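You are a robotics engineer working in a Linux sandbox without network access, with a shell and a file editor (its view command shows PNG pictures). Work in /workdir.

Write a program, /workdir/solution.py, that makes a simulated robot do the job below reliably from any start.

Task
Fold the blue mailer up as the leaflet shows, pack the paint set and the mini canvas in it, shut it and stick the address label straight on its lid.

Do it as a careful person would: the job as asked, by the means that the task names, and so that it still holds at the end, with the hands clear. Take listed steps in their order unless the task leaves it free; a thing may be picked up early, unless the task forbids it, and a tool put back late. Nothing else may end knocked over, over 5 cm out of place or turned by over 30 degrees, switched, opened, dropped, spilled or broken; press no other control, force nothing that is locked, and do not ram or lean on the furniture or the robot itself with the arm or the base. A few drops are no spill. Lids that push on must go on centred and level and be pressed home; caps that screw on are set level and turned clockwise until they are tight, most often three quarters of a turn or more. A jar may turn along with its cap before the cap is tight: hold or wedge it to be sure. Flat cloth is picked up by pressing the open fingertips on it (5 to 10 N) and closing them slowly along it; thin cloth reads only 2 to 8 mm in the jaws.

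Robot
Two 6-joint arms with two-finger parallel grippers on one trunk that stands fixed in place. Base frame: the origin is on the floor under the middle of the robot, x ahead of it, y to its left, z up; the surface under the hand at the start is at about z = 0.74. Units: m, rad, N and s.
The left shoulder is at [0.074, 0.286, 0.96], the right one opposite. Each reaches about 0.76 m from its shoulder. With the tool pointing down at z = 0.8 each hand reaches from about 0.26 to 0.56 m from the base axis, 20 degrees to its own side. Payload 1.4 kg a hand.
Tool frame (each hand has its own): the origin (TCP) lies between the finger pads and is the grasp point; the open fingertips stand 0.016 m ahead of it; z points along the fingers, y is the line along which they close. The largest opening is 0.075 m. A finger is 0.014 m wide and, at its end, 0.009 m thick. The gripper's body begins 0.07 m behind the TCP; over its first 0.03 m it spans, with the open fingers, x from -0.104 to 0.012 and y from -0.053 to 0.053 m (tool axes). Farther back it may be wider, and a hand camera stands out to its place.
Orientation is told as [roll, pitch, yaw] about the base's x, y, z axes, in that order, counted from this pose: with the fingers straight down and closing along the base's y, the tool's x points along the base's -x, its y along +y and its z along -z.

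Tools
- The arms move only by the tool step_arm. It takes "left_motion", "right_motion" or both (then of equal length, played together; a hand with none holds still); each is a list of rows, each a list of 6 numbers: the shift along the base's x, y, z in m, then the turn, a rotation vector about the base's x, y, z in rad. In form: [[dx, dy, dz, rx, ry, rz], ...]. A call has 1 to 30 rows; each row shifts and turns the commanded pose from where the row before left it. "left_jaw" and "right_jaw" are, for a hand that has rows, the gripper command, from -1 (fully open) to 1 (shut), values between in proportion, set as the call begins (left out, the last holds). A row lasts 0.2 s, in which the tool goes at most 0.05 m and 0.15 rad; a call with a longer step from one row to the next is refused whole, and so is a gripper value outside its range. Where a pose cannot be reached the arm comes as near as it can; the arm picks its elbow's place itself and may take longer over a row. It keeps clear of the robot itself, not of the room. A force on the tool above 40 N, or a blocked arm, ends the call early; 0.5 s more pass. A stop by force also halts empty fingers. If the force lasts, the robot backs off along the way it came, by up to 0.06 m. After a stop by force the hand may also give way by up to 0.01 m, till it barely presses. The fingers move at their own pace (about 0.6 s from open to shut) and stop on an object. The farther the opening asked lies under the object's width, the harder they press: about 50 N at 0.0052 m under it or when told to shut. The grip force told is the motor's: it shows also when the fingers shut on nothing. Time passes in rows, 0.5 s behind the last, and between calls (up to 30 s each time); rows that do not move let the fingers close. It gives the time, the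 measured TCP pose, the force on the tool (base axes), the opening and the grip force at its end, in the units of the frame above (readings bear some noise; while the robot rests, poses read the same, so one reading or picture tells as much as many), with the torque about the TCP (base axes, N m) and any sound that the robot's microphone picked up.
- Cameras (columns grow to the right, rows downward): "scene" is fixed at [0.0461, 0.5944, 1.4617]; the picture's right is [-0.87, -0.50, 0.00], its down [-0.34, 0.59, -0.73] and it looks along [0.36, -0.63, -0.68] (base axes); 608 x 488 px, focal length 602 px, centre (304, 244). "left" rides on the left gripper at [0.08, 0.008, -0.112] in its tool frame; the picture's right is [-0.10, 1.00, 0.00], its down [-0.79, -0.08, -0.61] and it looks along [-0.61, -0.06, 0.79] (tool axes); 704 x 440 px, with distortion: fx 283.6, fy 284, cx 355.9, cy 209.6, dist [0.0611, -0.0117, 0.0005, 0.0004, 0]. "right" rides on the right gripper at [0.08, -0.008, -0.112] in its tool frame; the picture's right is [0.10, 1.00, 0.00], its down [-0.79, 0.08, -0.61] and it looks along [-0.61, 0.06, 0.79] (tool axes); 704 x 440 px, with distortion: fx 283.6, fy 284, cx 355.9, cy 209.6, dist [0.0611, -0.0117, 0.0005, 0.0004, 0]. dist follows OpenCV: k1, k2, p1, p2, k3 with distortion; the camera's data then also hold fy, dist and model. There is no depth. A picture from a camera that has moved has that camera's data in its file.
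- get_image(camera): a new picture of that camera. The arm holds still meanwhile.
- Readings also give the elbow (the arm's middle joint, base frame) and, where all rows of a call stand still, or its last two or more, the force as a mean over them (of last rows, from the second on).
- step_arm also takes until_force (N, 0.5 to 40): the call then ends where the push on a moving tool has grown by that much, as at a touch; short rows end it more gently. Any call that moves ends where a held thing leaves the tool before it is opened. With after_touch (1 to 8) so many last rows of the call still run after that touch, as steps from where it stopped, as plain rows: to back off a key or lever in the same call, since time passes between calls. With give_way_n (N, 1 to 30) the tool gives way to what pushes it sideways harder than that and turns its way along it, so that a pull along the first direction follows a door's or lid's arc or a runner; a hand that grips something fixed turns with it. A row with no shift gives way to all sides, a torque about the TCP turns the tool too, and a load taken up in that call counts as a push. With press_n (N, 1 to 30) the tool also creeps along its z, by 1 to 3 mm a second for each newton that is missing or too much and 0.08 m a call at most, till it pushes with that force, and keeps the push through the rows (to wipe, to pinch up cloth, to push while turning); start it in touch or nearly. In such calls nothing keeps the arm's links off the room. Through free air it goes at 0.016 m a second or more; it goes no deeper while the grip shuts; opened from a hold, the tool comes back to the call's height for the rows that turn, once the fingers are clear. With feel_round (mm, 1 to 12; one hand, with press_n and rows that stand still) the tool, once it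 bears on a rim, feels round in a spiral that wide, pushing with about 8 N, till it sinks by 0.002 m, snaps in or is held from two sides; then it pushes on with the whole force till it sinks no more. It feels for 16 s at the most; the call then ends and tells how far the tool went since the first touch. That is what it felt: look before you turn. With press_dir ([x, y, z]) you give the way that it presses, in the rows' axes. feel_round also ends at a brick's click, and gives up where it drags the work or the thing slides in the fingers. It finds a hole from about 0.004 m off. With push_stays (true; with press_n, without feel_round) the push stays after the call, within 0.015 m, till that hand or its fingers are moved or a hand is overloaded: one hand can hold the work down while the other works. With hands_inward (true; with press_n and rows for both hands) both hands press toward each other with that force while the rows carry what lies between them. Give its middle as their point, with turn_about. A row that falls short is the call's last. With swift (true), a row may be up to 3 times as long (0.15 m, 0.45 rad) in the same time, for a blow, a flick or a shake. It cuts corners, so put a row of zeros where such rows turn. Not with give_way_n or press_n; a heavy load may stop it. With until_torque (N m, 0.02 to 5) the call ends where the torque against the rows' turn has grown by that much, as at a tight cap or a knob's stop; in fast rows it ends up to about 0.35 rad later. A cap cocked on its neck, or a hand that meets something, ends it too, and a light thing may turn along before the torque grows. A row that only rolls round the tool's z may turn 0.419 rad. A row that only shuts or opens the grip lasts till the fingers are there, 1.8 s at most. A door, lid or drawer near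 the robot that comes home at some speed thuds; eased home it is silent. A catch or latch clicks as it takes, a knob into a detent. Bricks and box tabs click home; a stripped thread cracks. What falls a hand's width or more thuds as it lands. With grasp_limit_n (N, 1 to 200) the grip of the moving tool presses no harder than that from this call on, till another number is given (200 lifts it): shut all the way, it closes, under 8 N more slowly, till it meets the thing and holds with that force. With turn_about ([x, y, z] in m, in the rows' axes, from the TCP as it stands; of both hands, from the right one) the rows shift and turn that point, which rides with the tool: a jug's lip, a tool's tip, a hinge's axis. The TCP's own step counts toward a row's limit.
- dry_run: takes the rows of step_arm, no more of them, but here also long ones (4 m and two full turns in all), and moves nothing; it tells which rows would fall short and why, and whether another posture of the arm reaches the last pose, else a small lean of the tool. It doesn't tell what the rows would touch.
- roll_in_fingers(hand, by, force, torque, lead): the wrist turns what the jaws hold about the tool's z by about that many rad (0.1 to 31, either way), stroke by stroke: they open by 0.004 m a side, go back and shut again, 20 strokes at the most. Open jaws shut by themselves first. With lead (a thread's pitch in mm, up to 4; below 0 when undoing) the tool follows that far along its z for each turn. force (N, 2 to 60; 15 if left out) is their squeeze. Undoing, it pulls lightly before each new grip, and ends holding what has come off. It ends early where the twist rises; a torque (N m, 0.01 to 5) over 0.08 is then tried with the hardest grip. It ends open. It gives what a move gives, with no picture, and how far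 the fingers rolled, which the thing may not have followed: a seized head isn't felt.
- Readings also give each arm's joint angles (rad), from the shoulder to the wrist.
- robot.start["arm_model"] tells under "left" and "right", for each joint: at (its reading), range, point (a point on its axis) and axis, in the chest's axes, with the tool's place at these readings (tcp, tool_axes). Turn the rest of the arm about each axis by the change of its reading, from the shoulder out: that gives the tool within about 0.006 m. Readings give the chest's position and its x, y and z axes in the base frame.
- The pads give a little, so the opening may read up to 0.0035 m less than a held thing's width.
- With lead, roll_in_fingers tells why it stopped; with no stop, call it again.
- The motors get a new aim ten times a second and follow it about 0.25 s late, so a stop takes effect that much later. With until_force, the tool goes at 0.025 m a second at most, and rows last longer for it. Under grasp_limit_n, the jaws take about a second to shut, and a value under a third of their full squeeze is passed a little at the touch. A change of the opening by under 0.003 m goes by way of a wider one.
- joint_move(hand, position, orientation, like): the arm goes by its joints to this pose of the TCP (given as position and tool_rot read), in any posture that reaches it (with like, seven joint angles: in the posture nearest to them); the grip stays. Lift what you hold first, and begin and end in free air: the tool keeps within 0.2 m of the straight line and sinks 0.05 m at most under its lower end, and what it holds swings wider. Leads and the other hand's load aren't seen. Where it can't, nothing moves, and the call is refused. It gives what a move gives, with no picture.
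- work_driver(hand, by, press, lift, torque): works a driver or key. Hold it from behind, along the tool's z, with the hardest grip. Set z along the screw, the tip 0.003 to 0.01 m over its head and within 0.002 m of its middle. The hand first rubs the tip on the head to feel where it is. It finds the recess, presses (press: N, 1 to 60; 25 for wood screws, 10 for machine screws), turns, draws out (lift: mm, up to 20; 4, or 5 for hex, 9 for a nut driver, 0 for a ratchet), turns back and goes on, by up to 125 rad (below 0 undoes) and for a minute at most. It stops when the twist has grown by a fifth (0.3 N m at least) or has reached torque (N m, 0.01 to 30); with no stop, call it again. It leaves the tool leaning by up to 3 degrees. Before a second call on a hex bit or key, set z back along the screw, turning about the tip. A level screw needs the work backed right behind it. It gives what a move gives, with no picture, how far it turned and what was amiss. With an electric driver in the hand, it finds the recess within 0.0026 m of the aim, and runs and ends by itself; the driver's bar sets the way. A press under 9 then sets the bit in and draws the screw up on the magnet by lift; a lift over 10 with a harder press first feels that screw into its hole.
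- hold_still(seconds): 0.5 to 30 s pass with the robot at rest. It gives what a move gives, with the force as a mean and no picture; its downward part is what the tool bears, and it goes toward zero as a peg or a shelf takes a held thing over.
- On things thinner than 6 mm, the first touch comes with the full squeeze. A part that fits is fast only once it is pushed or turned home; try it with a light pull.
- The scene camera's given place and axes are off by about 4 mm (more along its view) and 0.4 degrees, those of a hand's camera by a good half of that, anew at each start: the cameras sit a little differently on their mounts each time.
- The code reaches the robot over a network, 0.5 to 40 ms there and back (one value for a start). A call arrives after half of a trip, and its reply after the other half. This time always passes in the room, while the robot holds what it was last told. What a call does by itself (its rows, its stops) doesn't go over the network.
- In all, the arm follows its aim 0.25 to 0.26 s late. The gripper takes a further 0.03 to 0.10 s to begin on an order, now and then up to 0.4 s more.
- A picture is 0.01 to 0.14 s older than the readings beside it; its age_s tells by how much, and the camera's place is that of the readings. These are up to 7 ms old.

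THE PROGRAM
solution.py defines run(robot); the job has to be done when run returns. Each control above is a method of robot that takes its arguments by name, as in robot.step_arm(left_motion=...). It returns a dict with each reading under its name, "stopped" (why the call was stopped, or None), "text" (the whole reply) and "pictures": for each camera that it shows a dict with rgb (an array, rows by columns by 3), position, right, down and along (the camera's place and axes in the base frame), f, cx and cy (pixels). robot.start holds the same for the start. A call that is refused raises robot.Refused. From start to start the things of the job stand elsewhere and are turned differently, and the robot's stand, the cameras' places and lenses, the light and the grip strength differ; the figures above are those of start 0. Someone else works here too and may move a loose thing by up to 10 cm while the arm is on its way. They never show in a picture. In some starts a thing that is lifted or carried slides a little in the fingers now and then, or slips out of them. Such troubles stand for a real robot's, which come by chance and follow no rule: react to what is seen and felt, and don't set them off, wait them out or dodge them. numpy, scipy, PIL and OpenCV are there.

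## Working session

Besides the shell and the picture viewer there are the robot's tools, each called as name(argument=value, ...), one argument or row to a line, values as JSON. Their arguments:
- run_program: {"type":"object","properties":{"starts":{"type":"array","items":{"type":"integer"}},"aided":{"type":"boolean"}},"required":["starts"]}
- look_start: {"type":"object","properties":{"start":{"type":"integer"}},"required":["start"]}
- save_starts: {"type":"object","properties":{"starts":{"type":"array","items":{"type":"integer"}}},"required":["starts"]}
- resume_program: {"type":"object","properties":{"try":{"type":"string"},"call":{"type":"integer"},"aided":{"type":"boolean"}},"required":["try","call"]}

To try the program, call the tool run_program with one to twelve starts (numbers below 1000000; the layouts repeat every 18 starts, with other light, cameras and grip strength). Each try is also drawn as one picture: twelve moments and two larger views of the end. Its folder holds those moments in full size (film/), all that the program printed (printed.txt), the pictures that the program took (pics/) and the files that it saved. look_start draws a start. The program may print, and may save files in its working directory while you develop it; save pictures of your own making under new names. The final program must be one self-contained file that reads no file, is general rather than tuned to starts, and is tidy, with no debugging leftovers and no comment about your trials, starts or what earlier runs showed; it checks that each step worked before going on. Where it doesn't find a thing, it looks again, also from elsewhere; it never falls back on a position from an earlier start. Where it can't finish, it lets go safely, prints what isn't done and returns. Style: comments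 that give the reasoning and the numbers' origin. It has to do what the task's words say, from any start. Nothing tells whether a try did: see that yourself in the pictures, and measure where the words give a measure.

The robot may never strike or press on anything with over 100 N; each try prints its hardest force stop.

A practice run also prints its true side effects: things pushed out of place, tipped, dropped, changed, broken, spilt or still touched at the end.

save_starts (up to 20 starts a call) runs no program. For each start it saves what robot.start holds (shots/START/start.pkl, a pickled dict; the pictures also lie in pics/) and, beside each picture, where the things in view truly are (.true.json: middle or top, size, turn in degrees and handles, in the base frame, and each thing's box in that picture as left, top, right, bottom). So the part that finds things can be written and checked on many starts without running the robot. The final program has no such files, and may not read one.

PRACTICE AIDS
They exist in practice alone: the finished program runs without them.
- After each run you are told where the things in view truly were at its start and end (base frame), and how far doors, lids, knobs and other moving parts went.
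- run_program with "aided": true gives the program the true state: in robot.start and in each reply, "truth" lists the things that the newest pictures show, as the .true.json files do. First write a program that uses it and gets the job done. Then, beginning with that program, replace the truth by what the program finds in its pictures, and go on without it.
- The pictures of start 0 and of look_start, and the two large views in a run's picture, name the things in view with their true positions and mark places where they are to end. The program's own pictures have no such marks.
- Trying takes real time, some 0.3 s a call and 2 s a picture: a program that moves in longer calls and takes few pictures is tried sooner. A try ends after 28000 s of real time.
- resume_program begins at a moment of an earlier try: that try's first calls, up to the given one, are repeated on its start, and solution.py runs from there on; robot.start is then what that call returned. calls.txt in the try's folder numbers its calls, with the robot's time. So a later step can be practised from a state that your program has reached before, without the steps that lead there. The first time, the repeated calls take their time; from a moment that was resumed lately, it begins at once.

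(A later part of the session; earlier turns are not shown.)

```bash
cd /workdir; cat src/bench.py; cat x.py; cat e54.py; cat src/dev.py
```

```text
class Bench:
    """The robot with what it knows of the table and the mailer."""

    def __init__(self, rig):
        self.rig, self.arms = rig, list(rig.arms.values())
        self.room, self.mailer = Room.unseen(), Mailer(np.eye(4))
        self.things = *self.goods, self.label = loose_things()

    def survey(self):
        blank, views = calibrate(self)
        self.mailer, self.rig.scene = Mailer(blank), views[0].T
        for thing in self.things:
            if thing.find(views) < 0.35:
                raise Trouble(f"the {thing.name} isn't to be seen")
        self.room = Room.mapped(views, blank, [thing.box() for thing in self.things])
        self.note_things()

    def note_things(self, without=None):
        self.room.set_things([thing.box() for thing in self.things if thing is not without and not thing.packed])

    def other(self, arm):
        return self.rig.right if arm is self.rig.left else self.rig.left

    def clear(self, arm, poses, shape):
        """The clearance of each pose from the room, the robot and the mailer."""
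        balls = arm.kin.shape(np.array(poses), shape)
        other = self.other(arm)
        beside = other.kin.shape(other.aim, hand_shape(other.opening))
        return np.min([self.room.gap(balls), self.mailer.gap(balls), [gap_between(b, beside) for b in balls]], 0)

    def travel(self, arm, target, width=None):
        """To a pose through free air: by the joints, lifted and drawn back as far as it takes."""
        kin, shape = arm.kin, np.vstack([hand_shape(max(arm.opening, width or 0)), arm.load])
        command, end = arm.solve(target)
        if kin.margin(end) < 0:
            raise Trouble(f"the {arm.hand} hand can't reach {np.round(target[:3, 3], 3)}")
        start = kin.posture(arm.command)
        start = arm.q if np.isnan(start).any() else start
        share = np.linspace(0, 1, 21)
        joints = start + share[:, None] * (end - start)
        direct = [kin.forward(q)[0] for q in joints]
        corrections = np.array([between(arm.aim @ inv(direct[0]), target @ inv(command), s) for s in share])
        bulge = np.minimum(1, 5 * np.minimum(share, 1 - share))
        best = (-np.inf, None)
        for up, back, out in DETOURS:
            bent = kin.posture(np.array([shifted(T, b * np.array([-back, arm.side * out, up]))
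                                         for b, T in zip(bulge, direct)]))
            if np.isnan(bent).any():
                continue
            bent = np.clip(bent, np.minimum(joints, kin.range[:, 0] + 0.06), np.maximum(joints, kin.range[:, 1] - 0.06))
            path = np.array([kin.forward(q)[0] for q in bent])
            gaps = self.clear(arm, corrections @ path, shape)
            spare = (gaps - np.minimum(0.02, np.interp(share, [0, 0.2, 0.8, 1], [gaps[0], 0.02, 0.02, gaps[-1]]))).min()
            if spare > best[0] + 0.002 and bent[1:-1, 2].min() > 0.5:
                best = (spare, path)
            if best[0] > -0.002:
                break
        if best[0] < -0.018:
            raise Trouble(f"the {arm.hand} hand finds no free way")
        rows = [arm.correction(kin.posture(T)) @ T for T in thinned(best[1], 0.25)[:-1]]
        self.rig.play({arm: rows + [target]}, None if width is None else {arm: width})
        self.rig.settle(arm)

    def park(self, *arms):
        for arm in arms or self.arms:
            if np.linalg.norm(arm.aim - parked(arm)) > 0.01:
                self.travel(arm, parked(arm))

    def slide(self, arm, way, stations):
        """Takes hold of the mailer and slides it through some stations."""
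        rig, start, width = self.rig, stations[0], way.how[1]
        above, grasp = way.poses
        self.park(self.other(arm))
        self.travel(arm, start @ above, width)
        rig.move({arm: start @ grasp}, speed=0.1)
        if way.presses:
            rig.move({arm: arm.loaded(start @ grasp, -8 * EZ)}, speed=0.05)
            rig.play({arm: [arm.loaded(T, -8 * EZ) for T in thinned([S @ grasp for S in stations], 0.08)]})
            self.mailer = self.mailer.moved(arm.now() @ inv(grasp))
        else:
            rig.grip({arm: 0}, grasp_limit_n=30)
            if 0.001 < arm.opening < 0.013:
                rig.play({arm: thinned([shifted(S @ grasp, 0.006 * EZ) for S in stations] + [stations[-1] @ grasp], 0.12)})
                self.mailer = self.mailer.moved(stations[-1])
            rig.grip({arm: width})
        rig.move({arm: self.mailer.T @ above}, speed=0.15)

    def arrange(self, steps):
        """Slides the mailer, if need be, to where one of some steps can be done; gives that step and its plan."""
        for attempt in range(8):
            choices = [Choice(step, self) for step in steps]
            here, step = max(((c.best(0), c.step) for c in choices), key=lambda o: o[0][0])
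            if here[0] > (GOOD if attempt == 0 else 0.009):
                return step, here[1:]
            routes = Routes(self)
            reached = np.flatnonzero(np.isfinite(routes.cost))
            # A sample of the stations will do; it is densest near by.
            odds = np.random.default_rng(attempt).random(len(reached)) * (routes.cost[reached] + 20)
            reached = reached[np.argsort(np.where(reached == routes.first, 0, odds))[:2500]]
            for choice in choices:
                choice.weigh(routes.stations[reached])
            # A station counts by the steps that it serves well, less the trouble of getting there.
            worth = lambda value: np.where(value > TIGHT, np.minimum(value / (1.5 * GOOD), 1) ** 2, 0)
            total = lambda worths: worths.max(0) + 0.25 * worths.sum(0)
            hope = total(np.array([worth(c.value) for c in choices])) - routes.cost[reached] / 300
            best = (-np.inf, None, None)
            for k in np.argsort(-hope)[:400]:
                if hope[k] < best[0] + 0.03:
                    break
                values = np.array([c.best(k)[0] for c in choices])
                score = total(worth(values)) - routes.cost[reached[k]] / 300
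                if values.max() > TIGHT and score > best[0]:
                    best = (score, reached[k], values)
            if best[1] is None:
                if self.make_room(0.25):
                    continue
                raise Trouble("there is no room to " + steps[0].name)
            if best[1] == routes.first:
                return step, here[1:]
            debug('station', routes.stations[best[1]][:2, 3], round(math.degrees(yaw_of(routes.stations[best[1]]))), best[2] * 1000, routes.cost[best[1]])
            (arm, way), stations, _ = routes.first_stroke(best[1])
            try:
                self.slide(arm, way, stations)
            except Trouble as trouble:
                debug('!!', trouble)
                self.withdraw(arm)
            self.look(arm)
        raise Trouble("the mailer can't be brought into place to " + steps[0].name)

    def do(self, steps):
        """Does some steps in the order that their places suggest, each until the mailer shows that it has worked."""
        tries = dict.fromkeys(steps, 0)
        while steps := [step for step in steps if not step.done(self.mailer, tries[step])]:
            step = max(steps, key=tries.get)
            if tries[step] >= 5:
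                raise Trouble("it didn't work to " + step.name)
            step, (arm, way, holder, *holds) = self.arrange(steps)
            debug('--', step.name, arm.hand, way.how, *[hold.how for hold in holds])
            tries[step] += 1
            step.failures += ((arm, way.how, self.mailer.T),)
            try:
                if not holds:
                    self.park(holder)
                step.run(self, arm, way, holder, *holds)
            except Trouble as trouble:
                debug('!!', trouble)
                self.withdraw(arm, holder)
                self.look(arm)

    def grasps_on(self, thing):
        """For each arm and tilt of the hand with which a thing can be picked up: the clearance and the grasp."""
        self.note_things(without=thing)
        found = {}
        # The jaws square a thing up that lies a little askew between them.
        for arm, tilt, flip, skew in itertools.product(self.arms, (0, -12, 12, -24, 24, -36, 36), (1, -1), (0, -0.25, 0.25)):
            G = thing.T @ pose(axes=rot(skew * EZ)) @ thing.grasp(flip, tilt)
            way = Way([shifted(G, 0.075 * EZ), G], hand_shape(2 * thing.half[1] + 0.02), None)
            gap = min(way.clearance(arm, np.eye(4)[None], self.room, True)[0],
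                      self.mailer.gap(placed(way.poses, upper(way.shape, 0.006))).min() + 0.004)
            gap = min(gap, 0.01) if skew else gap
            if gap > found.get((arm, tilt), (TIGHT,))[0]:
                found[arm, tilt] = (gap, G)
        self.note_things()
        return found

    def confirm(self, thing, arm):
        """Looks at a thing from close by before it is touched; gives the small change of its pose."""
        before = thing.T
        self.find_again(thing, arm)
        change = inv(before) @ thing.T
        change = change @ pose(axes=rot(np.pi * (change[0, 0] < 0) * EZ))
        if np.linalg.norm(change[:3, 3]) > 0.015 or abs(yaw_of(change)) > 0.15:
            raise Trouble(f"the {thing.name} has been moved")
        return before @ change @ inv(before)

    def carry(self, thing, arm, flip, tilt, goal, lift):
        """Picks a thing up and sets it down at goal, coming down from lift above it."""
        rig, width = self.rig, 2 * thing.half[1]
        _, G = self.grasps_on(thing).get((arm, tilt), (0, None))
        if G is None:
            raise Trouble(f"the {thing.name} can't be got at")
        self.travel(arm, shifted(G, 0.075 * EZ), min(0.075, width + 0.024))
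        G = self.confirm(thing, arm) @ G
        rig.move({arm: [shifted(G, 0.04 * EZ), G]}, speed=0.1)
        rig.play({arm: [arm.aim] * 5}, {arm: 0}, grasp_limit_n=30)
        held = lambda: abs(arm.opening - width + 0.001) < 0.004
        try:
            if held():
                rig.move({arm: shifted(G, 0.075 * EZ)}, speed=0.12)
            if held():
                arm.load = placed(inv(G) @ thing.T, np.pad(np.vstack([thing.outline, thing.outline / 2]), ((0, 0), (0, 2))))
                self.note_things(without=thing)
                G = goal @ thing.grasp(flip, tilt)
                self.travel(arm, shifted(G, lift * EZ))
            if held():
                rig.move({arm: [shifted(G, 0.015 * EZ)]}, speed=0.1)
                rig.move({arm: G}, speed=0.04)
            if not held():
                raise Trouble(f"the {thing.name} isn't in the hand")
            rig.grip({arm: width + 0.008})
            rig.move({arm: shifted(G, lift * EZ)}, speed=0.12)
            thing.T = goal
        finally:
            arm.load = arm.load[:0]
            self.find_again(thing, arm)

    def move_aside(self, thing):
        """Carries a thing that is in the way to the edge of where the hands reach."""
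        thing.moved_aside = True
        for _ in range(3):
            grasps = self.grasps_on(thing)
            self.note_things(without=thing)
            places = np.array([on_table(x, y, yaw) for x, y, yaw in itertools.product(
                np.arange(0.22, 0.56, 0.02), np.arange(-0.6, 0.6, 0.02), np.radians(np.arange(0, 180, 30)))])
            rim = np.pad(np.vstack([thing.outline * 1.3, thing.outline * [0, 1.8]]), ((0, 0), (0, 2)))
            spots = placed(places, rim)
            free = np.minimum(self.room.gap(spots, "card"), self.mailer.gap(spots) - 0.03)
            places = places[self.room.bears(spots) & (free > 0.02)]
            # The mailer is worked on midway between the shoulders.
            far = np.minimum(np.abs(places[:, 1, 3] + 0.05), 0.42) - 0.1 * np.linalg.norm(places[:, :2, 3] - thing.T[:2, 3], axis=1)
            best = (-np.inf,)
            for ((arm, tilt), (gap, _)), flip in itertools.product(grasps.items(), (1, -1)):
                G = thing.grasp(flip, tilt)
                gaps = Way([shifted(G, 0.075 * EZ), G], OPEN_HAND, None).clearance(arm, places, self.room, True)
                worth = np.where(gaps > GOOD, far + 5 * min(gap, GOOD) + np.minimum(gaps, 0.03) - 5e-4 * abs(tilt), -np.inf)
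                if len(worth) and worth.max() > best[0]:
                    best = (worth.max(), arm, flip, tilt, places[worth.argmax()])
            self.note_things()
            if len(best) == 1:
                return
            debug('aside', thing.name, thing.T[:2, 3], best[1].hand, best[2:4], best[4][:2, 3])
            try:
                self.park(self.other(best[1]))
                return self.carry(thing, *best[1:], 0.075)
            except Trouble as trouble:
                debug('!!', trouble)
                self.withdraw(best[1])

    def make_room(self, within):
        """Moves the thing aside that is nearest to the mailer, if any is within some distance."""
        gaps = {thing: self.mailer.gap(placed(thing.T, np.pad(along_outline(thing.outline, 0.01), ((0, 0), (0, 1)))))
                for thing in self.goods if not thing.moved_aside and not thing.packed}
        near = [thing for thing in sorted(gaps, key=gaps.get) if gaps[thing] < within]
        for thing in near[:1]:
            self.move_aside(thing)
        return bool(near)

    def withdraw(self, *arms):
        """Lets go and draws the hands back out the way their fingers point, as far as they can."""
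        for arm in arms:
            arm.retreat = None
        for arm in arms:
            with contextlib.suppress(Trouble):
                if arm.aim[2, 3] < TABLE + 0.2:
                    self.rig.move({arm: arm.now()}, speed=0.1)
        for arm in sorted(arms, key=lambda arm: arm.opening > 0.001):
            if arm.aim[2, 3] < TABLE + 0.2:
                with contextlib.suppress(Trouble):
                    if 0.001 < arm.opening < 0.03:
                        self.rig.grip({arm: 0.03})
                        self.rig.move({arm: arm.now()}, speed=0.1)
                options = [shifted(arm.aim, length * unit(up * EZ - arm.aim[:3, 2]))
                           for length in (0.11, 0.08, 0.05, 0.02) for up in (0, 0.4, 1, 10)]
                with contextlib.suppress(Trouble, StopIteration):
                    self.rig.move({arm: next(T for T in options if arm.room(T) > 0.002)}, speed=0.1)

    def press(self, arm, hold, force, first=True):
        """Holds the mailer down with shut fingertips; if this comes first, the other hand makes way."""
        above, T = self.mailer.T @ hold.poses
        other = self.other(arm)
        beside = other.kin.shape(other.aim, OPEN_HAND)
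        if first and min(gap_between(arm.kin.shape(P, SHUT_HAND), beside) for P in (above, T)) < 0.04:
            self.park(other)
        self.travel(arm, above, 0)
        self.rig.move({arm: shifted(T, -0.012 * T[:3, 2])}, speed=0.15)
        self.rig.move({arm: [shifted(T, -0.003 * EZ), arm.loaded(T, -force * EZ)]}, speed=0.06, again=1)
        arm.retreat = [T, above]

    def let_go(self, arm):
        way, arm.retreat = arm.retreat, None
        self.rig.move({arm: way}, speed=0.15)


# Ways round: how far up, back to the robot and out to the arm's own side; the shortest first.
DETOURS = sorted(itertools.product((0, 0.03, 0.06, 0.1, 0.15), (0, 0.04, 0.08, -0.04), (0, 0.06, 0.12)),
                 key=np.linalg.norm)


def thinned(poses, speed):
    """Rows at a steady speed along closely spaced poses."""
    length = np.cumsum([0] + [rows_between(A, B, speed) + 1e-6 for A, B in zip(poses, poses[1:])])
    places = np.interp(np.linspace(0, length[-1], math.ceil(length[-1]) + 1)[1:], length, np.arange(len(poses)))
    return [between(poses[min(int(s), len(poses) - 2)], poses[min(int(s), len(poses) - 2) + 1],
                    s - min(int(s), len(poses) - 2)) for s in places]

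def short(n):
    w=n[12:].split(); s={'left':-1,'right':1}.get(w[0])
    k=' '.join(w[1:] if s else w); k={'front wall':'front','back wall':'back','tuck flap':'tuck','lid wing':'wing','outer wall':'outer','wall top':'top','inner wall':'inner'}.get(k,k)
    return (k,s) if s else k
def debug(*a): print(*[round(v,3) if isinstance(v,float) else v for v in a])
def peek(b,arm=None,both=False):
    r=b.rig.robot; n0=r.n; r.cams=[]
    for c in ([arm.hand] if arm else [])+['scene']:
        cam=b.rig.look(c); r.cams.append((r.n,c,cam.T,np.packbits(cam.hidden)))
        if arm and r.truth['blue mailer']['n']==r.n and not both: break
    for v in r.truth.values():
        if v['n']>n0: v['n']=r.n
    return r.truth['blue mailer']
def sounds(b):
    r=b.rig.robot; k=getattr(r,'heard',0) if 'heard' in r.__dict__ else 0; r.heard=len(r.log)
    return ' '.join(l for _,_,x in r.log[k:] for l in x.get('text','').splitlines() if 'sound' in l.lower() or 'click' in l.lower())
def debug_look(b,arm,*a):
    m=peek(b,arm); M=b.mailer.T
    debug('  ',*a,(tip_of(inv(M)@arm.now())*1000).round(1),(arm.force@M[:3,:3]).round(0),round(arm.opening*1000,1),round(arm.squeeze),b.rig.robot.angles(),m['centre'][:2],m['yaw'],m['tilt'] or '',b.rig.reply.get('stopped') or '',sounds(b))
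LOOKS=[]
def true_look(b,arm=None):
    m=peek(b,arm,True); r=b.rig.robot; yaw=np.radians(m['yaw']); B=b.mailer.T; before=b.mailer
    if np.cos(yaw)*B[0,0]+np.sin(yaw)*B[1,0]<0: yaw+=np.pi
    b.mailer=Mailer(b.G@on_table(*m['centre'][:2],yaw),b.mailer.angles|{short(n):t['now'] for n,t in r.truth.items() if 'now' in t and t['n']==r.n})
    import sys
    LOOKS.append(dict(cams=r.cams,before=(before.T,before.angles),after=(b.mailer.T,b.mailer.angles),tilt=m['tilt'],by=sys._getframe(1).f_code.co_qualname,seen=[short(n) for n,t in r.truth.items() if 'now' in t and t['n']==r.n],G=b.G))
    debug('   look',r.angles(),m['centre'][:2],m['yaw'],m['tilt'] or '','' if m['n']==r.n else 'OLD',sounds(b))
Bench.look=true_look
def look_round(b):
    r=b.rig.robot; n0=r.n
    for a in b.arms:
        b.park(b.other(a))
        for T in (pose([0.27,a.side*0.12,0.97],DOWN),pose([0.27,a.side*0.08,0.96],attitude(a,30,15))):
            b.travel(a,T); b.rig.look(a.hand)
    b.park(); b.rig.look('scene')
    for v in r.truth.values():
        if v['n']>n0: v['n']=r.n
    b.mailer=b.mailer.folded({short(n):t['now'] for n,t in r.truth.items() if 'now' in t and t['n']==r.n})
    print('unseen',set(PANELS)-{short(n) for n,t in r.truth.items() if 'now' in t and t['n']==r.n})
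def fresh(robot):
    b=Bench(Rig(robot)); b.survey(); LOOKS.append(dict(scene=b.rig.scene,things=[t.T for t in b.things])); m=robot.truth['blue mailer']; blank=b.mailer.T
    B=on_table(*m['centre'][:2],np.radians(m['yaw'])); B=B if B[:3,0]@blank[:3,0]>0 else B@pose(axes=rot(np.pi*EZ)); b.G=blank@inv(B)
    return b
def begin(robot,around=False):
    rig,ex=restore(robot); b=Bench(rig); b.mailer=Mailer(ex['B'],ex.get('angles')); b.G=ex['G']; b.room=Room(ex['heights'].astype(float),ex['table'])
    for t,T in zip(b.things,ex['things']): t.T=T
    for t,p in zip(b.things,ex.get('packed',[0]*3)): t.packed=p
    b.note_things()
    for a in b.arms: a.read(robot.start)
    b.look()
    if around: look_round(b); print({k:round(v) for k,v in b.mailer.angles.items()})
    return b
def keep(b,name):
    mark(b.rig,name,B=b.mailer.T,G=b.G,angles=b.mailer.angles,heights=b.room.heights.astype(np.float16),table=b.room.table,things=[t.T for t in b.things],packed=[t.packed for t in b.things]); print('  t',round(b.rig.reply['t']),'cpu',round(time.process_time()))
def creases():
    return [Crease('front',59.2,(-30,30),162,90,12),Crease('tuck',52.3,(-25,25))]+[Crease(('top',s),64.7,(-22,22)) for s in (1,-1)]+[Crease(('wing',s),51,(163.7,),159) for s in (1,-1)]
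def true_find(b,thing,arm):
    peek(b,arm); r=b.rig.robot; t=[v for n,v in r.truth.items() if n.endswith(thing.name) and 'centre' in v][0]
    T=b.G@on_table(*t['centre'][:2],np.radians(t['yaw'])); p=apply(inv(b.mailer.T),T[:3,3])
    if thing is b.label: T=max((T@pose(axes=rot(k*np.pi/2*EZ)) for k in range(4)),key=lambda P:P[:3,0]@thing.T[:3,0])
    elif t['size'][0]<t['size'][1]: T=T@pose(axes=rot(np.pi/2*EZ))
    debug('   was',(inv(thing.T)@T)[:2,3]*1000,np.degrees(yaw_of(inv(thing.T)@T)))
    thing.packed=bool(abs(p[0])<0.06 and abs(p[1])<0.04); thing.T=T; b.note_things()
    debug('   find',thing.name,t['centre'],t['yaw'],t['tilt'],t['n']==r.n,'packed'*thing.packed,p*1000)
Bench.find_again=true_find
def watch(b,arm,point,prefer,dist=0.13):
    opts=[]
    for az,el,roll in itertools.product(range(0,360,20),(15,30,45,60),range(0,360,45)):
        z=rot(math.radians(az)*EZ)@rot(math.radians(el)*EY)@EX
        T=tool(point-dist*z,z,rot(math.radians(roll)*z)@cross(EZ,z)); opts.append((-(z@unit(prefer))-0.1*T[2,0],len(opts),T))
    for _,_,T in sorted(opts):
        if arm.room(T)>0.012 and arm.kin.shape(T,OPEN_HAND)[:,2].min()>0.78 and b.clear(arm,[T],OPEN_HAND)[0]>0.03:
            try: b.travel(arm,T,0.075); return True
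            except Trouble as e: print(e)
def label_note(b,arm,*a):
    r=b.rig.robot
    for c in ('left','right'): b.rig.look(c)
    t=r.truth.get('address label'); M=b.mailer.T; p=apply(inv(M)@b.G,t['centre'])*1000
    debug('  ',*a,tip_of(inv(M)@arm.now())*1000,arm.force.round(),round(arm.opening*1000,1),p.round(),round((t['yaw']-np.degrees(yaw_of(inv(b.G)@M)))%180,1),t['tilt'],t['foot_top_z'],r.n-t['n'],r.angles(),sounds(b))
def start_no():
    import os; return int(os.getcwd().split('start')[-1])
def ang(b,*names): return [b.rig.robot.truth.get('blue mailer '+n,{}).get('now') for n in names]
def debug_side(b,arm,side,*a):
    s='right ' if side>0 else 'left '; M=inv(b.mailer.T); o=b.other(arm)
    debug('  ',*a,ang(b,s+'outer wall',s+'wall top',s+'inner wall'),round(arm.opening*1000,1),round(arm.squeeze),round(arm.force[2]),(tip_of(M@o.now())*1000).round() if o.retreat else '',round(o.force[2]),sounds(b))
def debug_lid(b,arm,*a):
    M=b.mailer.T; m=b.rig.robot.truth['blue mailer']; T=inv(M)@arm.now(); y=T[:3,1]*np.sign(T[1,1])
    debug('  ',*a,ang(b,'back wall','lid','tuck flap','left lid wing','right lid wing','front wall'),((tip_of(T)+y*arm.opening/2)*1000).round()[1:],(arm.force@M[:3,:3]).round(),round(arm.opening*1000),round(arm.squeeze),(apply(inv(M)@b.G,m['centre'])*1000).round()[:2],m['tilt'] or '',sounds(b))
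def finish(b):
    b.do([BendTuck()]); keep(b,'g')
    try: b.do([Pack(b,b.goods[0],0)]); b.do([Pack(b,b.goods[1],0.018)])
    except Trouble as e: print('!!',e)
    keep(b,'h'); labels=[StickLabel(b,0),StickLabel(b,180)]
    b.do([Shut(labels)]); keep(b,'i')
    b.do(labels); b.do([SmoothLabel()]); b.park(); keep(b,'j'); b.look()
def main(robot):
    b=fresh(robot); keep(b,'a')
    while b.make_room(0.03): pass
    b.do(creases()); keep(b,'b')
    b.do([Ear('front',s) for s in (1,-1)])
    b.do([BackWall()]); keep(b,'c')
    b.do([Ear('back',s) for s in (1,-1)]); keep(b,'d')
    b.do([RollOver(s) for s in (1,-1)]); keep(b,'f')
    finish(b)


import pickle,base64,builtins,traceback
np.set_printoptions(precision=2,suppress=True,linewidth=200)
_out=open('out.txt','w')
def print(*a): builtins.print(*a,file=_out,flush=True)
class Rec:
    """development only: records all replies"""
    def __init__(s, robot):
        s.r=robot; s.start=robot.start; s.Refused=robot.Refused; s.log=[('start',{},robot.start)]; s.n=N0; s.truth={}; s.marks={}; s.last={}
        s.see(robot.start)
    def see(s,r):
        for t in r.get('truth',[]): s.truth[t['name']]=dict(t,n=s.n)
    def __getattr__(s,name):
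        f=getattr(s.r,name)
        def g(**k):
            s.n+=1; r=f(**k); s.see(r)
            rr=dict(r,n=s.n)
            if 'pictures' in rr:
                rr['pictures']={c:dict(p,rgb=s.keep(p['rgb'])) for c,p in rr['pictures'].items()}
            s.log.append((name,k,rr)); return r
        return g
    def keep(s,rgb):
        name=f'p{s.n}.png'; cv2.imwrite(name,np.asarray(rgb),[cv2.IMWRITE_PNG_COMPRESSION,1]); return name
    def angles(s):
        return ' '.join(f"{''.join(w[0] for w in n[12:].split())}={t['now']:.0f}" for n,t in sorted(s.truth.items()) if 'now' in t and t['n']==s.n and abs(t['now']-s.last.get(n,0))>1.5 and not s.last.update({n:t['now']}))
    def save(s): pickle.dump(s.log,open('log.pkl','wb')); pickle.dump(LOOKS,open('looks.pkl','wb'))
def mark(rig,name,**extra):
    r=rig.robot; d={h:{k:v for k,v in a.__dict__.items() if k!='kin'} for h,a in rig.arms.items()}
    r.marks[name]=dict(n=r.n,arms=d,kin={h:a.kin.__dict__ for h,a in rig.arms.items()},extra=extra,scene=rig.scene)
    r.marks[name]=pickle.loads(pickle.dumps(r.marks[name]))
    pickle.dump(r.marks,open('marks.pkl','wb')); print('== mark',name,r.n)
def restore(robot):
    rig=Rig.__new__(Rig); rig.robot=robot; rig.arms={}; rig.reply=robot.start; rig.clicks=0; rig.scene=STATE['scene']
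    for h in HANDS:
        a=Arm.__new__(Arm); a.__dict__.update(STATE['arms'][h]); a.kin=Kinematics.__new__(Kinematics); k=a.kin; k.__dict__.update(STATE['kin'][h]); rig.arms[h]=a
        k.zero,_,o=k.layout(k.tool); k.sense=np.sign([k.axes[0,2],1,1,1,k.axes[4]@o,k.axes[5]@k.tool[:3,2]])
        a.load=np.zeros((0,4)); a.usual_weight=a.weight(a.kin.posture(pose([0.38,0.1*a.side,0.78],DOWN)))[1]
    rig.left,rig.right=rig.arms['left'],rig.arms['right']
    rig.take(robot.start)
    for a in rig.arms.values():
        if np.linalg.norm(a.reading[:3,3]-a.command[:3,3])>0.004: print('anchor',a.hand,(a.reading[:3,3]-a.command[:3,3])*1000); rig.anchor(a)
    return rig,STATE['extra']
def run(robot):
    rec=Rec(robot)
    try: main(rec)
    except Exception: print(traceback.format_exc()); builtins.print('EXC')
    finally: rec.save()
```

```bash
cd /workdir; sed -n 1,290p src/fold.py
```

```text
def straddle(crease, inner, lean, width, flip):
    """The hand with its jaws across a crease: the inner pad's tip at (outward, up), leaning inward by lean degrees."""
    R = rot(-math.radians(lean) * EY)
    return crease @ tool(np.array([inner[0], 0, inner[1]]) + R[:, 0] * width / 2, -R[:, 2], flip * R[:, 0])


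def standing(crease, at, lean, width, flip, above=0.0):
    """The same with the inner finger standing on the card; as it leans it rolls onto its tip's far corner."""
    turn, thick = math.radians(lean), 0.0076
    inner = (at - thick * (1 - math.cos(turn)), CARD / 2 + above + thick * max(0, math.sin(turn)))
    return straddle(crease, inner, lean, width, flip)


APPROACH = np.array([pose([0, 0, -d]) for d in (0.008, 0.02, 0.04, 0.06)])
SLANTS = [(0, 0)] + list(itertools.product(range(0, 360, 30), (12, 24, 35)))


def floor_holds(m, states, spots, slants=SLANTS, facings=range(0, 360, 45), graze=0.0):
    """Ways to hold the mailer down with shut fingertips, clear of the panels in all these states."""
    keys = list(itertools.product(spots, slants, facings))
    return clear_holds(m, states, keys, [m.touching(*spot, m.leaning(*slant, facing), 1) for spot, slant, facing in keys], 0.1, graze)


def wall_holds(m, states, side, places, slants, facings=range(0, 360, 45)):
    """The same on top of a locked side wall."""
    keys = list(itertools.product(places, slants, facings))
    return clear_holds(m, states, keys, [standing_on(m.at("floor", side * 85, v, HEIGHT), m.leaning(*slant, facing))
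                                         for v, slant, facing in keys], 0.04)


def rim_holds(m, states, places):
    """The same on the outer edge of either side wall, clear of the lid as it comes down between them."""
    keys = [((side, v), (90 - side * (90 + turn), lean), facing) for side, v, turn, lean, facing
            in itertools.product((1, -1), places, (-35, 0, 35), (15, 28), range(0, 360, 45))]
    return clear_holds(m, states, keys, [with_tip(m.at("floor", side * 89, v, HEIGHT), m.leaning(*slant, facing))
                                         for (side, v), slant, facing in keys], 0.05, 0.002)


def standing_on(point, axes):
    """The tool pose with the lowest part of the shut fingertips on a point."""
    corners = (FINGER_EDGES[:4] - TIP * EZ) @ axes.T
    weights = np.exp(-corners[:, 2] / 0.001)
    return with_tip(point - np.r_[weights @ corners[:, :2] / weights.sum(), corners[:, 2].min()], axes)


def clear_holds(m, states, keys, poses, approach, graze=0.0):
    poses = np.array(poses)
    above = poses @ pose([0, 0, -approach])
    gap = np.min([state.gap(placed(poses, upper(SHUT_HAND, 0.012))) + graze for state in states]
                 + [m.gap(placed(poses @ pose([0, 0, -d]), SHUT_HAND)) for d in np.linspace(0.3, 1, 3) * approach], 0)
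    return [Way([A, T], SHUT_HAND, key, key[1][1] * 1e-4 + max(0, 0.009 - g), presses=True)
            for A, T, key, g in zip(above, poses, keys, gap) if g > 0.005]


class Crease(Step):
    """Folds a flap of the flat blank with one hand.

    One finger holds the card down at the crease, the other takes the flap's cut edge by friction, and the hand
    rocks. Each stroke leaves the flap steeper, until the edge slides up the pad and the jaws shut on the flap.
    """
    ROCK = 42   # less gains too little a stroke against the card's spring-back

    def __init__(self, flap, length, places, goal=None, upright=85, dwell=10, enough=57):
        self.flap, self.length, self.places, self.goal, self.enough = flap, length / 1000, places, goal, enough
        self.upright, self.dwell = upright, dwell
        self.name = f"crease the {flap if isinstance(flap, str) else flap[0]} flap"
        self.end = ("inner", flap[1]) if flap[0] == "top" else flap

    def done(self, m, tries):
        return m.slope(self.end) > (self.upright - 4 * max(0, tries - 1) if self.goal else self.enough)

    def states(self, m):
        return [m, m.folded({self.flap: 90})]

    def ways(self, m):
        ways = []
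        for along, flip in itertools.product(self.places, (1, -1)):
            C = m.crease(self.flap, along)
            poses = [standing(C, -0.01, 0, 0.075, flip, 0.075), standing(C, -0.004, 0, 0.075, flip),
                     standing(C, -0.004, self.ROCK, 0.075, flip), standing(C, -0.004, self.ROCK, 0, flip),
                     standing(C, -0.004, 0, 0, flip)]
            if self.goal:
                poses += [standing(C, -0.048, 47, 0.05, flip), standing(C, -self.length, 0, 0.075, flip)]
            balls = [placed(T, upper(OPEN_HAND if k < 3 else SHUT_HAND, 0.03)) for k, T in enumerate(poses)]
            gap = m.gap(np.vstack(balls), [self.flap, self.end])
            if gap > 0:
                ways.append(Way(poses, OPEN_HAND, (along, flip), max(0, 0.008 - gap)))
        self.support = [1000 * apply(m.crease(self.flap, along), [out, 0, 0])[:2]
                        for along in self.places for out in (-0.015, 0.02)]
        return ways

    def run(self, bench, arm, way, *_):
        station, idle = bench.mailer.T, 0
        # On the flat card the outer finger must reach down to the table, 3 mm under the inner one.
        dip = -3.5
        bench.travel(arm, station @ way.poses[0], 0.075)
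        while (rest := bench.mailer.slope(self.end)) <= self.enough:
            before = bench.mailer.crease(self.flap, way.how[0])
            self.stroke(bench, arm, *way.how, dip if rest < 8 else 0)
            bench.look(arm)
            if bench.mailer.slope(self.end) < rest + 3:
                idle += 1
                # If the card has slid, the inner finger didn't hold it; if not, the outer one passed over its edge.
                dip += 2.5 if (inv(before) @ bench.mailer.crease(self.flap, way.how[0]))[0, 3] < -0.005 else -2
            if idle > 2 or np.linalg.norm((bench.mailer.T - station)[:3, 3]) > 0.035:
                raise Trouble("a flap doesn't stay up")
        if self.end != self.flap:
            # A crease softens as it is bent, so the first pinch may go almost wholly into the strip's other crease.
            self.stroke(bench, arm, *way.how, 0)
            bench.look(arm)
        for _ in range(3 if self.goal else 0):
            self.fold_over(bench, arm, *way.how)
            bench.look(arm)
            if self.done(bench.mailer, 0) or np.linalg.norm((bench.mailer.T - station)[:3, 3]) > 0.035:
                break
        if not self.goal:
            bench.rig.move({arm: shifted(arm.aim, 0.075 * EZ)}, speed=0.15)

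    def stroke(self, bench, arm, along, flip, lean):
        rig, rest = bench.rig, bench.mailer.slope(self.end)
        C = Mailer(bench.mailer.T).crease(self.flap, along)

        def aim(lean, width, force=0, above=0.0, at=-0.004, rise=0.0):
            T = standing(C, at, lean, width, flip, above) @ pose([0, 0, -rise])
            return arm.loaded(T, -force * EZ, apply(C, [at - 0.004, 0, CARD / 2]) if lean >= 0 else None)

        def rise(width):
            """A stiff flap's edge may stick on the pad as the jaws close, so the hand rises with it."""
            height = math.sqrt(max(0, self.length ** 2 - width ** 2)) - self.length * math.sin(math.radians(rest))
            return max(0, height) if steep and self.end == self.flap else 0

        def rock(width, force, rise=0.0):
            rig.move({arm: [aim(lean, width - 0.00012 * lean * (width > 0.01), force, rise=rise)
                            for lean in np.linspace(0, self.ROCK, 6)]}, speed=0.06, again=1)

        # Under 33 degrees, the friction angle of pad and card, the edge can't slide up the pad.
        steep = rest > 34
        width = self.length * math.cos(math.radians(rest)) + 0.004
        wide = min(0.075, width + 0.012)
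        at = -0.004 - (wide - width) / 2
        rig.move({arm: aim(lean, wide, 0, 0.008, at)}, speed=0.15, jaws={arm: wide})
        rig.settle(arm)
        rig.move({arm: [aim(lean, wide, 0, -0.002, at), aim(lean, wide, 14, 0, at)]}, speed=0.08)
        for _ in range(6):
            ask, before = min(width, arm.opening) - 0.012, arm.opening
            middle = (width + ask) / 2 if steep else width
            rig.play({arm: [aim(lean, middle, 14 if steep else 16, rise=rise(middle))] * 2}, {arm: ask},
                     again=2, grasp_limit_n=16 if steep else 11)
            width = min(width + 0.004, arm.opening)
            if width < 0.7 * self.length or (arm.opening > before - 0.003 and arm.squeeze > 7):
                break
        if width < 0.7 * self.length and rest > 15:
            for width in np.linspace(width, 0, 4)[1:]:
                rig.play({arm: [aim(0, max(width, CARD), 10, at=-0.004 if width else -0.002, rise=rise(width))] * 2},
                         {arm: width}, again=2, grasp_limit_n=25 if self.end == self.flap else 35)
            high = max(0, rise(0) - 0.004)
            rock(CARD, 10 if high else 14, high)
            rig.move({arm: [aim(20, CARD, 8, rise=high), aim(0, CARD, 2, rise=high)]}, speed=0.1)
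            rig.play({arm: [aim(0, 0.075, 0, high + above, -0.0375) for above in (0.002, 0.008, 0.008)]}, {arm: 0.075})
        elif width < 0.7 * self.length:
            rig.move({arm: [aim(0, width, 0, 0.008)] * 3}, jaws={arm: 0.075})
        else:
            rock(width, 19)
            rig.play({arm: [aim(self.ROCK, (arm.opening + 0.075) / 2, 10)] + [aim(self.ROCK, 0.075, 5)] * 2},
                     {arm: 0.075})
            rig.move({arm: [aim(self.ROCK, 0.075, 0, 0.004), aim(self.ROCK / 2, 0.075, 0, 0.006),
                            aim(0, 0.075, 0, 0.008)]}, speed=0.1)

    def fold_over(self, bench, arm, along, flip):
        """The inner finger holds the card down farther in, and the outer one pushes the flap over toward it."""
        rig, C = bench.rig, bench.mailer.crease(self.flap, along)
        rest = math.radians(bench.mailer.angles[self.flap])
        # The steeper the flap stands already, the farther in the jaws reach, and the longer their lever may be.
        at = -min(self.length + 0.003, 0.07 - self.length * math.cos(rest))
        hinge, lever = np.array([at - 0.0076, CARD / 2]), 0.7 * self.length + 0.75 * max(0, -at - 0.05)
        span = np.ptp(PANELS[self.flap][3] @ np.abs(PANELS[self.flap][2][1::-1]))

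        def push(angle):
            """The outer fingertip on the flap; the inner one keeps pressing with 11 N besides."""
            turn = math.radians(angle)
            normal = np.array([-math.sin(turn), math.cos(turn)])
            chord = lever * np.array([math.cos(turn), math.sin(turn)]) - CARD / 2 * normal - hinge
            width = np.linalg.norm(chord) - 0.0076
            T = standing(C, at, math.degrees(math.atan2(chord[1], chord[0])), width, flip)
            down = max(0, -normal[1]) * crease_moment(span, angle) / lever
            force = max(17, 11 + down)
            x, z = hinge + chord * down / force
            rig.move({arm: arm.loaded(T, -force * EZ, apply(C, [x, 0, z]))}, speed=0.08, jaws={arm: width},
                     again=2, grasp_limit_n=40)

        above = standing(C, at, 0, 0.075, flip, 0.075)
        if arm.aim[2, 3] > above[2, 3] - 0.02:
            rig.move({arm: above}, speed=0.1, jaws={arm: 0.075})
        rig.move({arm: [standing(C, at, 0, 0.075, flip, 0.008), standing(C, at, 0, 0.075, flip, -0.002),
                        arm.loaded(standing(C, at, 0, 0.075, flip), -14 * EZ)]}, speed=0.08, jaws={arm: 0.075})
        for angle in np.arange(self.goal, 90, -12)[::-1]:
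            push(angle)
        rig.wait(self.dwell if at < -self.length + 0.004 else 4)
        for angle in (self.goal - 20, 120, 100):
            push(angle)
        rig.move({arm: standing(C, at, 5, 0.075, flip, 0.005)}, speed=0.1, jaws={arm: 0.075})
        rig.move({arm: above}, speed=0.15)


class BackWall(Step):
    """Lifts the lid by its flap, takes hold of the lid itself and pushes the back wall over with it."""
    name = "fold the back wall"
    support = [(0, 0), (0, 49), (0, -30)]
    LIFT = [(0, 90), (20, 68), (40, 46), (60, 24), (80, 0)]                # back wall, tuck flap
    PUSH = np.array([(38, 6), (55, -7), (70, -22), (92, -44), (120, -75), (138, -98), (150, -96), (180, -100)])   # back wall, lid
    PINCH, GRIP = 215, 182   # mm on the blank
    FREE, GOAL = 134, 169   # from the first on, pressing straight down will do, and the other hand makes way

    def done(self, m, tries):
        return m.angles["back"] > 62

    def pushed(self, m, angle):
        return m.folded({"back": angle, "lid": np.interp(angle, *self.PUSH.T), "tuck": 0})

    def states(self, m):
        return [m.folded({"back": b, "lid": 0, "tuck": t}) for b, t in self.LIFT] + [
            self.pushed(m, 110), self.pushed(m, self.FREE + 6), m.folded({"back": 76, "lid": -48, "tuck": 15})]

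    def duties(self, m):
        # Only a slot is left between the two walls, so the fingers stand with their thin way across it.
        slants = [(math.degrees(math.atan2(v, u)), math.hypot(u, v)) for u in (-20, -10, 0, 10, 20) for v in (0, -4)]
        spots = [("floor", u, v) for u in (-45, -25, 0, 25, 45) for v in (-13, -18)]
        m = m.folded({"front": min(m.angles["front"], 91)})   # it yields to their taper
        return [floor_holds(m, self.states(m), spots, slants, (0, 180), 0.003)]

    def ways(self, m):
        ways = []
        for u, flip, tilt in itertools.product((-25, 25), (1, -1), (0, -20, 20)):
            first = m.grasping("tuck", u, self.PINCH, flip, tilt)
            lift = [m.folded({"back": b, "lid": 0, "tuck": t}).grasping("tuck", u, self.PINCH, flip, tilt) for b, t in self.LIFT]
            push = [self.on_lid(m, b, u, flip, tilt) for b in (38, 110, 140, self.GOAL)]
            last = self.released(m, u, flip, tilt)
            poses = [shifted(first, -0.06 * first[:3, 2]), first] + lift + push + [shifted(last, -0.09 * last[:3, 2])]
            if self.pushed(m, 110).gap(placed(push[1], AJAR_HAND), ["lid", "tuck"]) > 0.004:
                ways.append(Way(poses, AJAR_HAND, (u, flip, tilt), abs(tilt) * 1e-4, shared=[slice(-2)]))
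        return ways

    def released(self, m, u, flip, tilt):
        return m.folded({"back": 93, "lid": -50}).grasping("lid", u, self.GRIP, flip, tilt)

    def on_lid(self, m, angle, u, flip, tilt):
        return self.pushed(m, angle).grasping("lid", u, self.GRIP, flip, tilt)

    def run(self, bench, arm, way, holder, hold):
        rig, m = bench.rig, bench.mailer
        u, *how = way.how
        wall, depth = 0.0592, self.GRIP / 1000 - 0.1082

        def on_flap(back, tuck):
            return m.folded({"back": back, "lid": 0, "tuck": tuck}).grasping("tuck", u, self.PINCH, *how)

        def tips():
            return apply(inv(m.crease("back")), tip_of(arm.now()))[[0, 2]]

        def wall_angle():
            bend = math.acos(np.clip((tips() @ tips() - wall ** 2 - depth ** 2) / (2 * wall * depth), -1, 1))
            return math.degrees(math.atan2(*tips()[::-1]) + math.atan2(depth * math.sin(bend), wall + depth * math.cos(bend)))

        def sunk(angle):
            """The wall's angle by the fingertips' height alone; the lid gives by 6 degrees between the pads."""
            slope = math.radians(self.pushed(m, angle).slope("lid") - 6)
            return 180 - math.degrees(math.asin(np.clip((tips()[1] - depth * math.sin(slope)) / wall, 0, 1)))

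        def aim(angle, straight_down=False):
            """With the load that the two creases put on the hand, and a push that keeps the floor from tipping."""
            now = self.pushed(m, angle)
            twist = crease_moment(0.157, -now.angles["lid"])
            normal = now.way("back", 0, 0, 1)
            push = 0.65 * (crease_moment(0.17, angle) + twist) / wall
            push = push * EZ / normal[2] if straight_down else push * normal - 4 * now.way("back", 0, 1, 0)
            return arm.loaded(self.on_lid(m, angle, u, *how), push, now.at("lid", u, 108.2), 0.7 * twist * now.way("lid", -1, 0, 0))

        bench.press(holder, hold, 21)
        bench.travel(arm, m.T @ way.poses[0], 0.032)
        rig.move({arm: m.T @ way.poses[1]}, speed=0.05)
        rig.grip({arm: 0}, grasp_limit_n=200)
        rig.move({arm: [on_flap(*key) for key in self.LIFT]}, speed=0.1)
        # The grip is changed where wall and lid stay by themselves, or a fingertip would catch in the flap's crease.
        rig.move({arm: [on_flap(60, 8), on_flap(38, 18)]}, speed=0.1)
        rig.grip({arm: 0.04})
        rig.move({arm: self.on_lid(m, 38, u, *how)}, speed=0.06)
        rig.grip({arm: 0})
        angle = 122
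```

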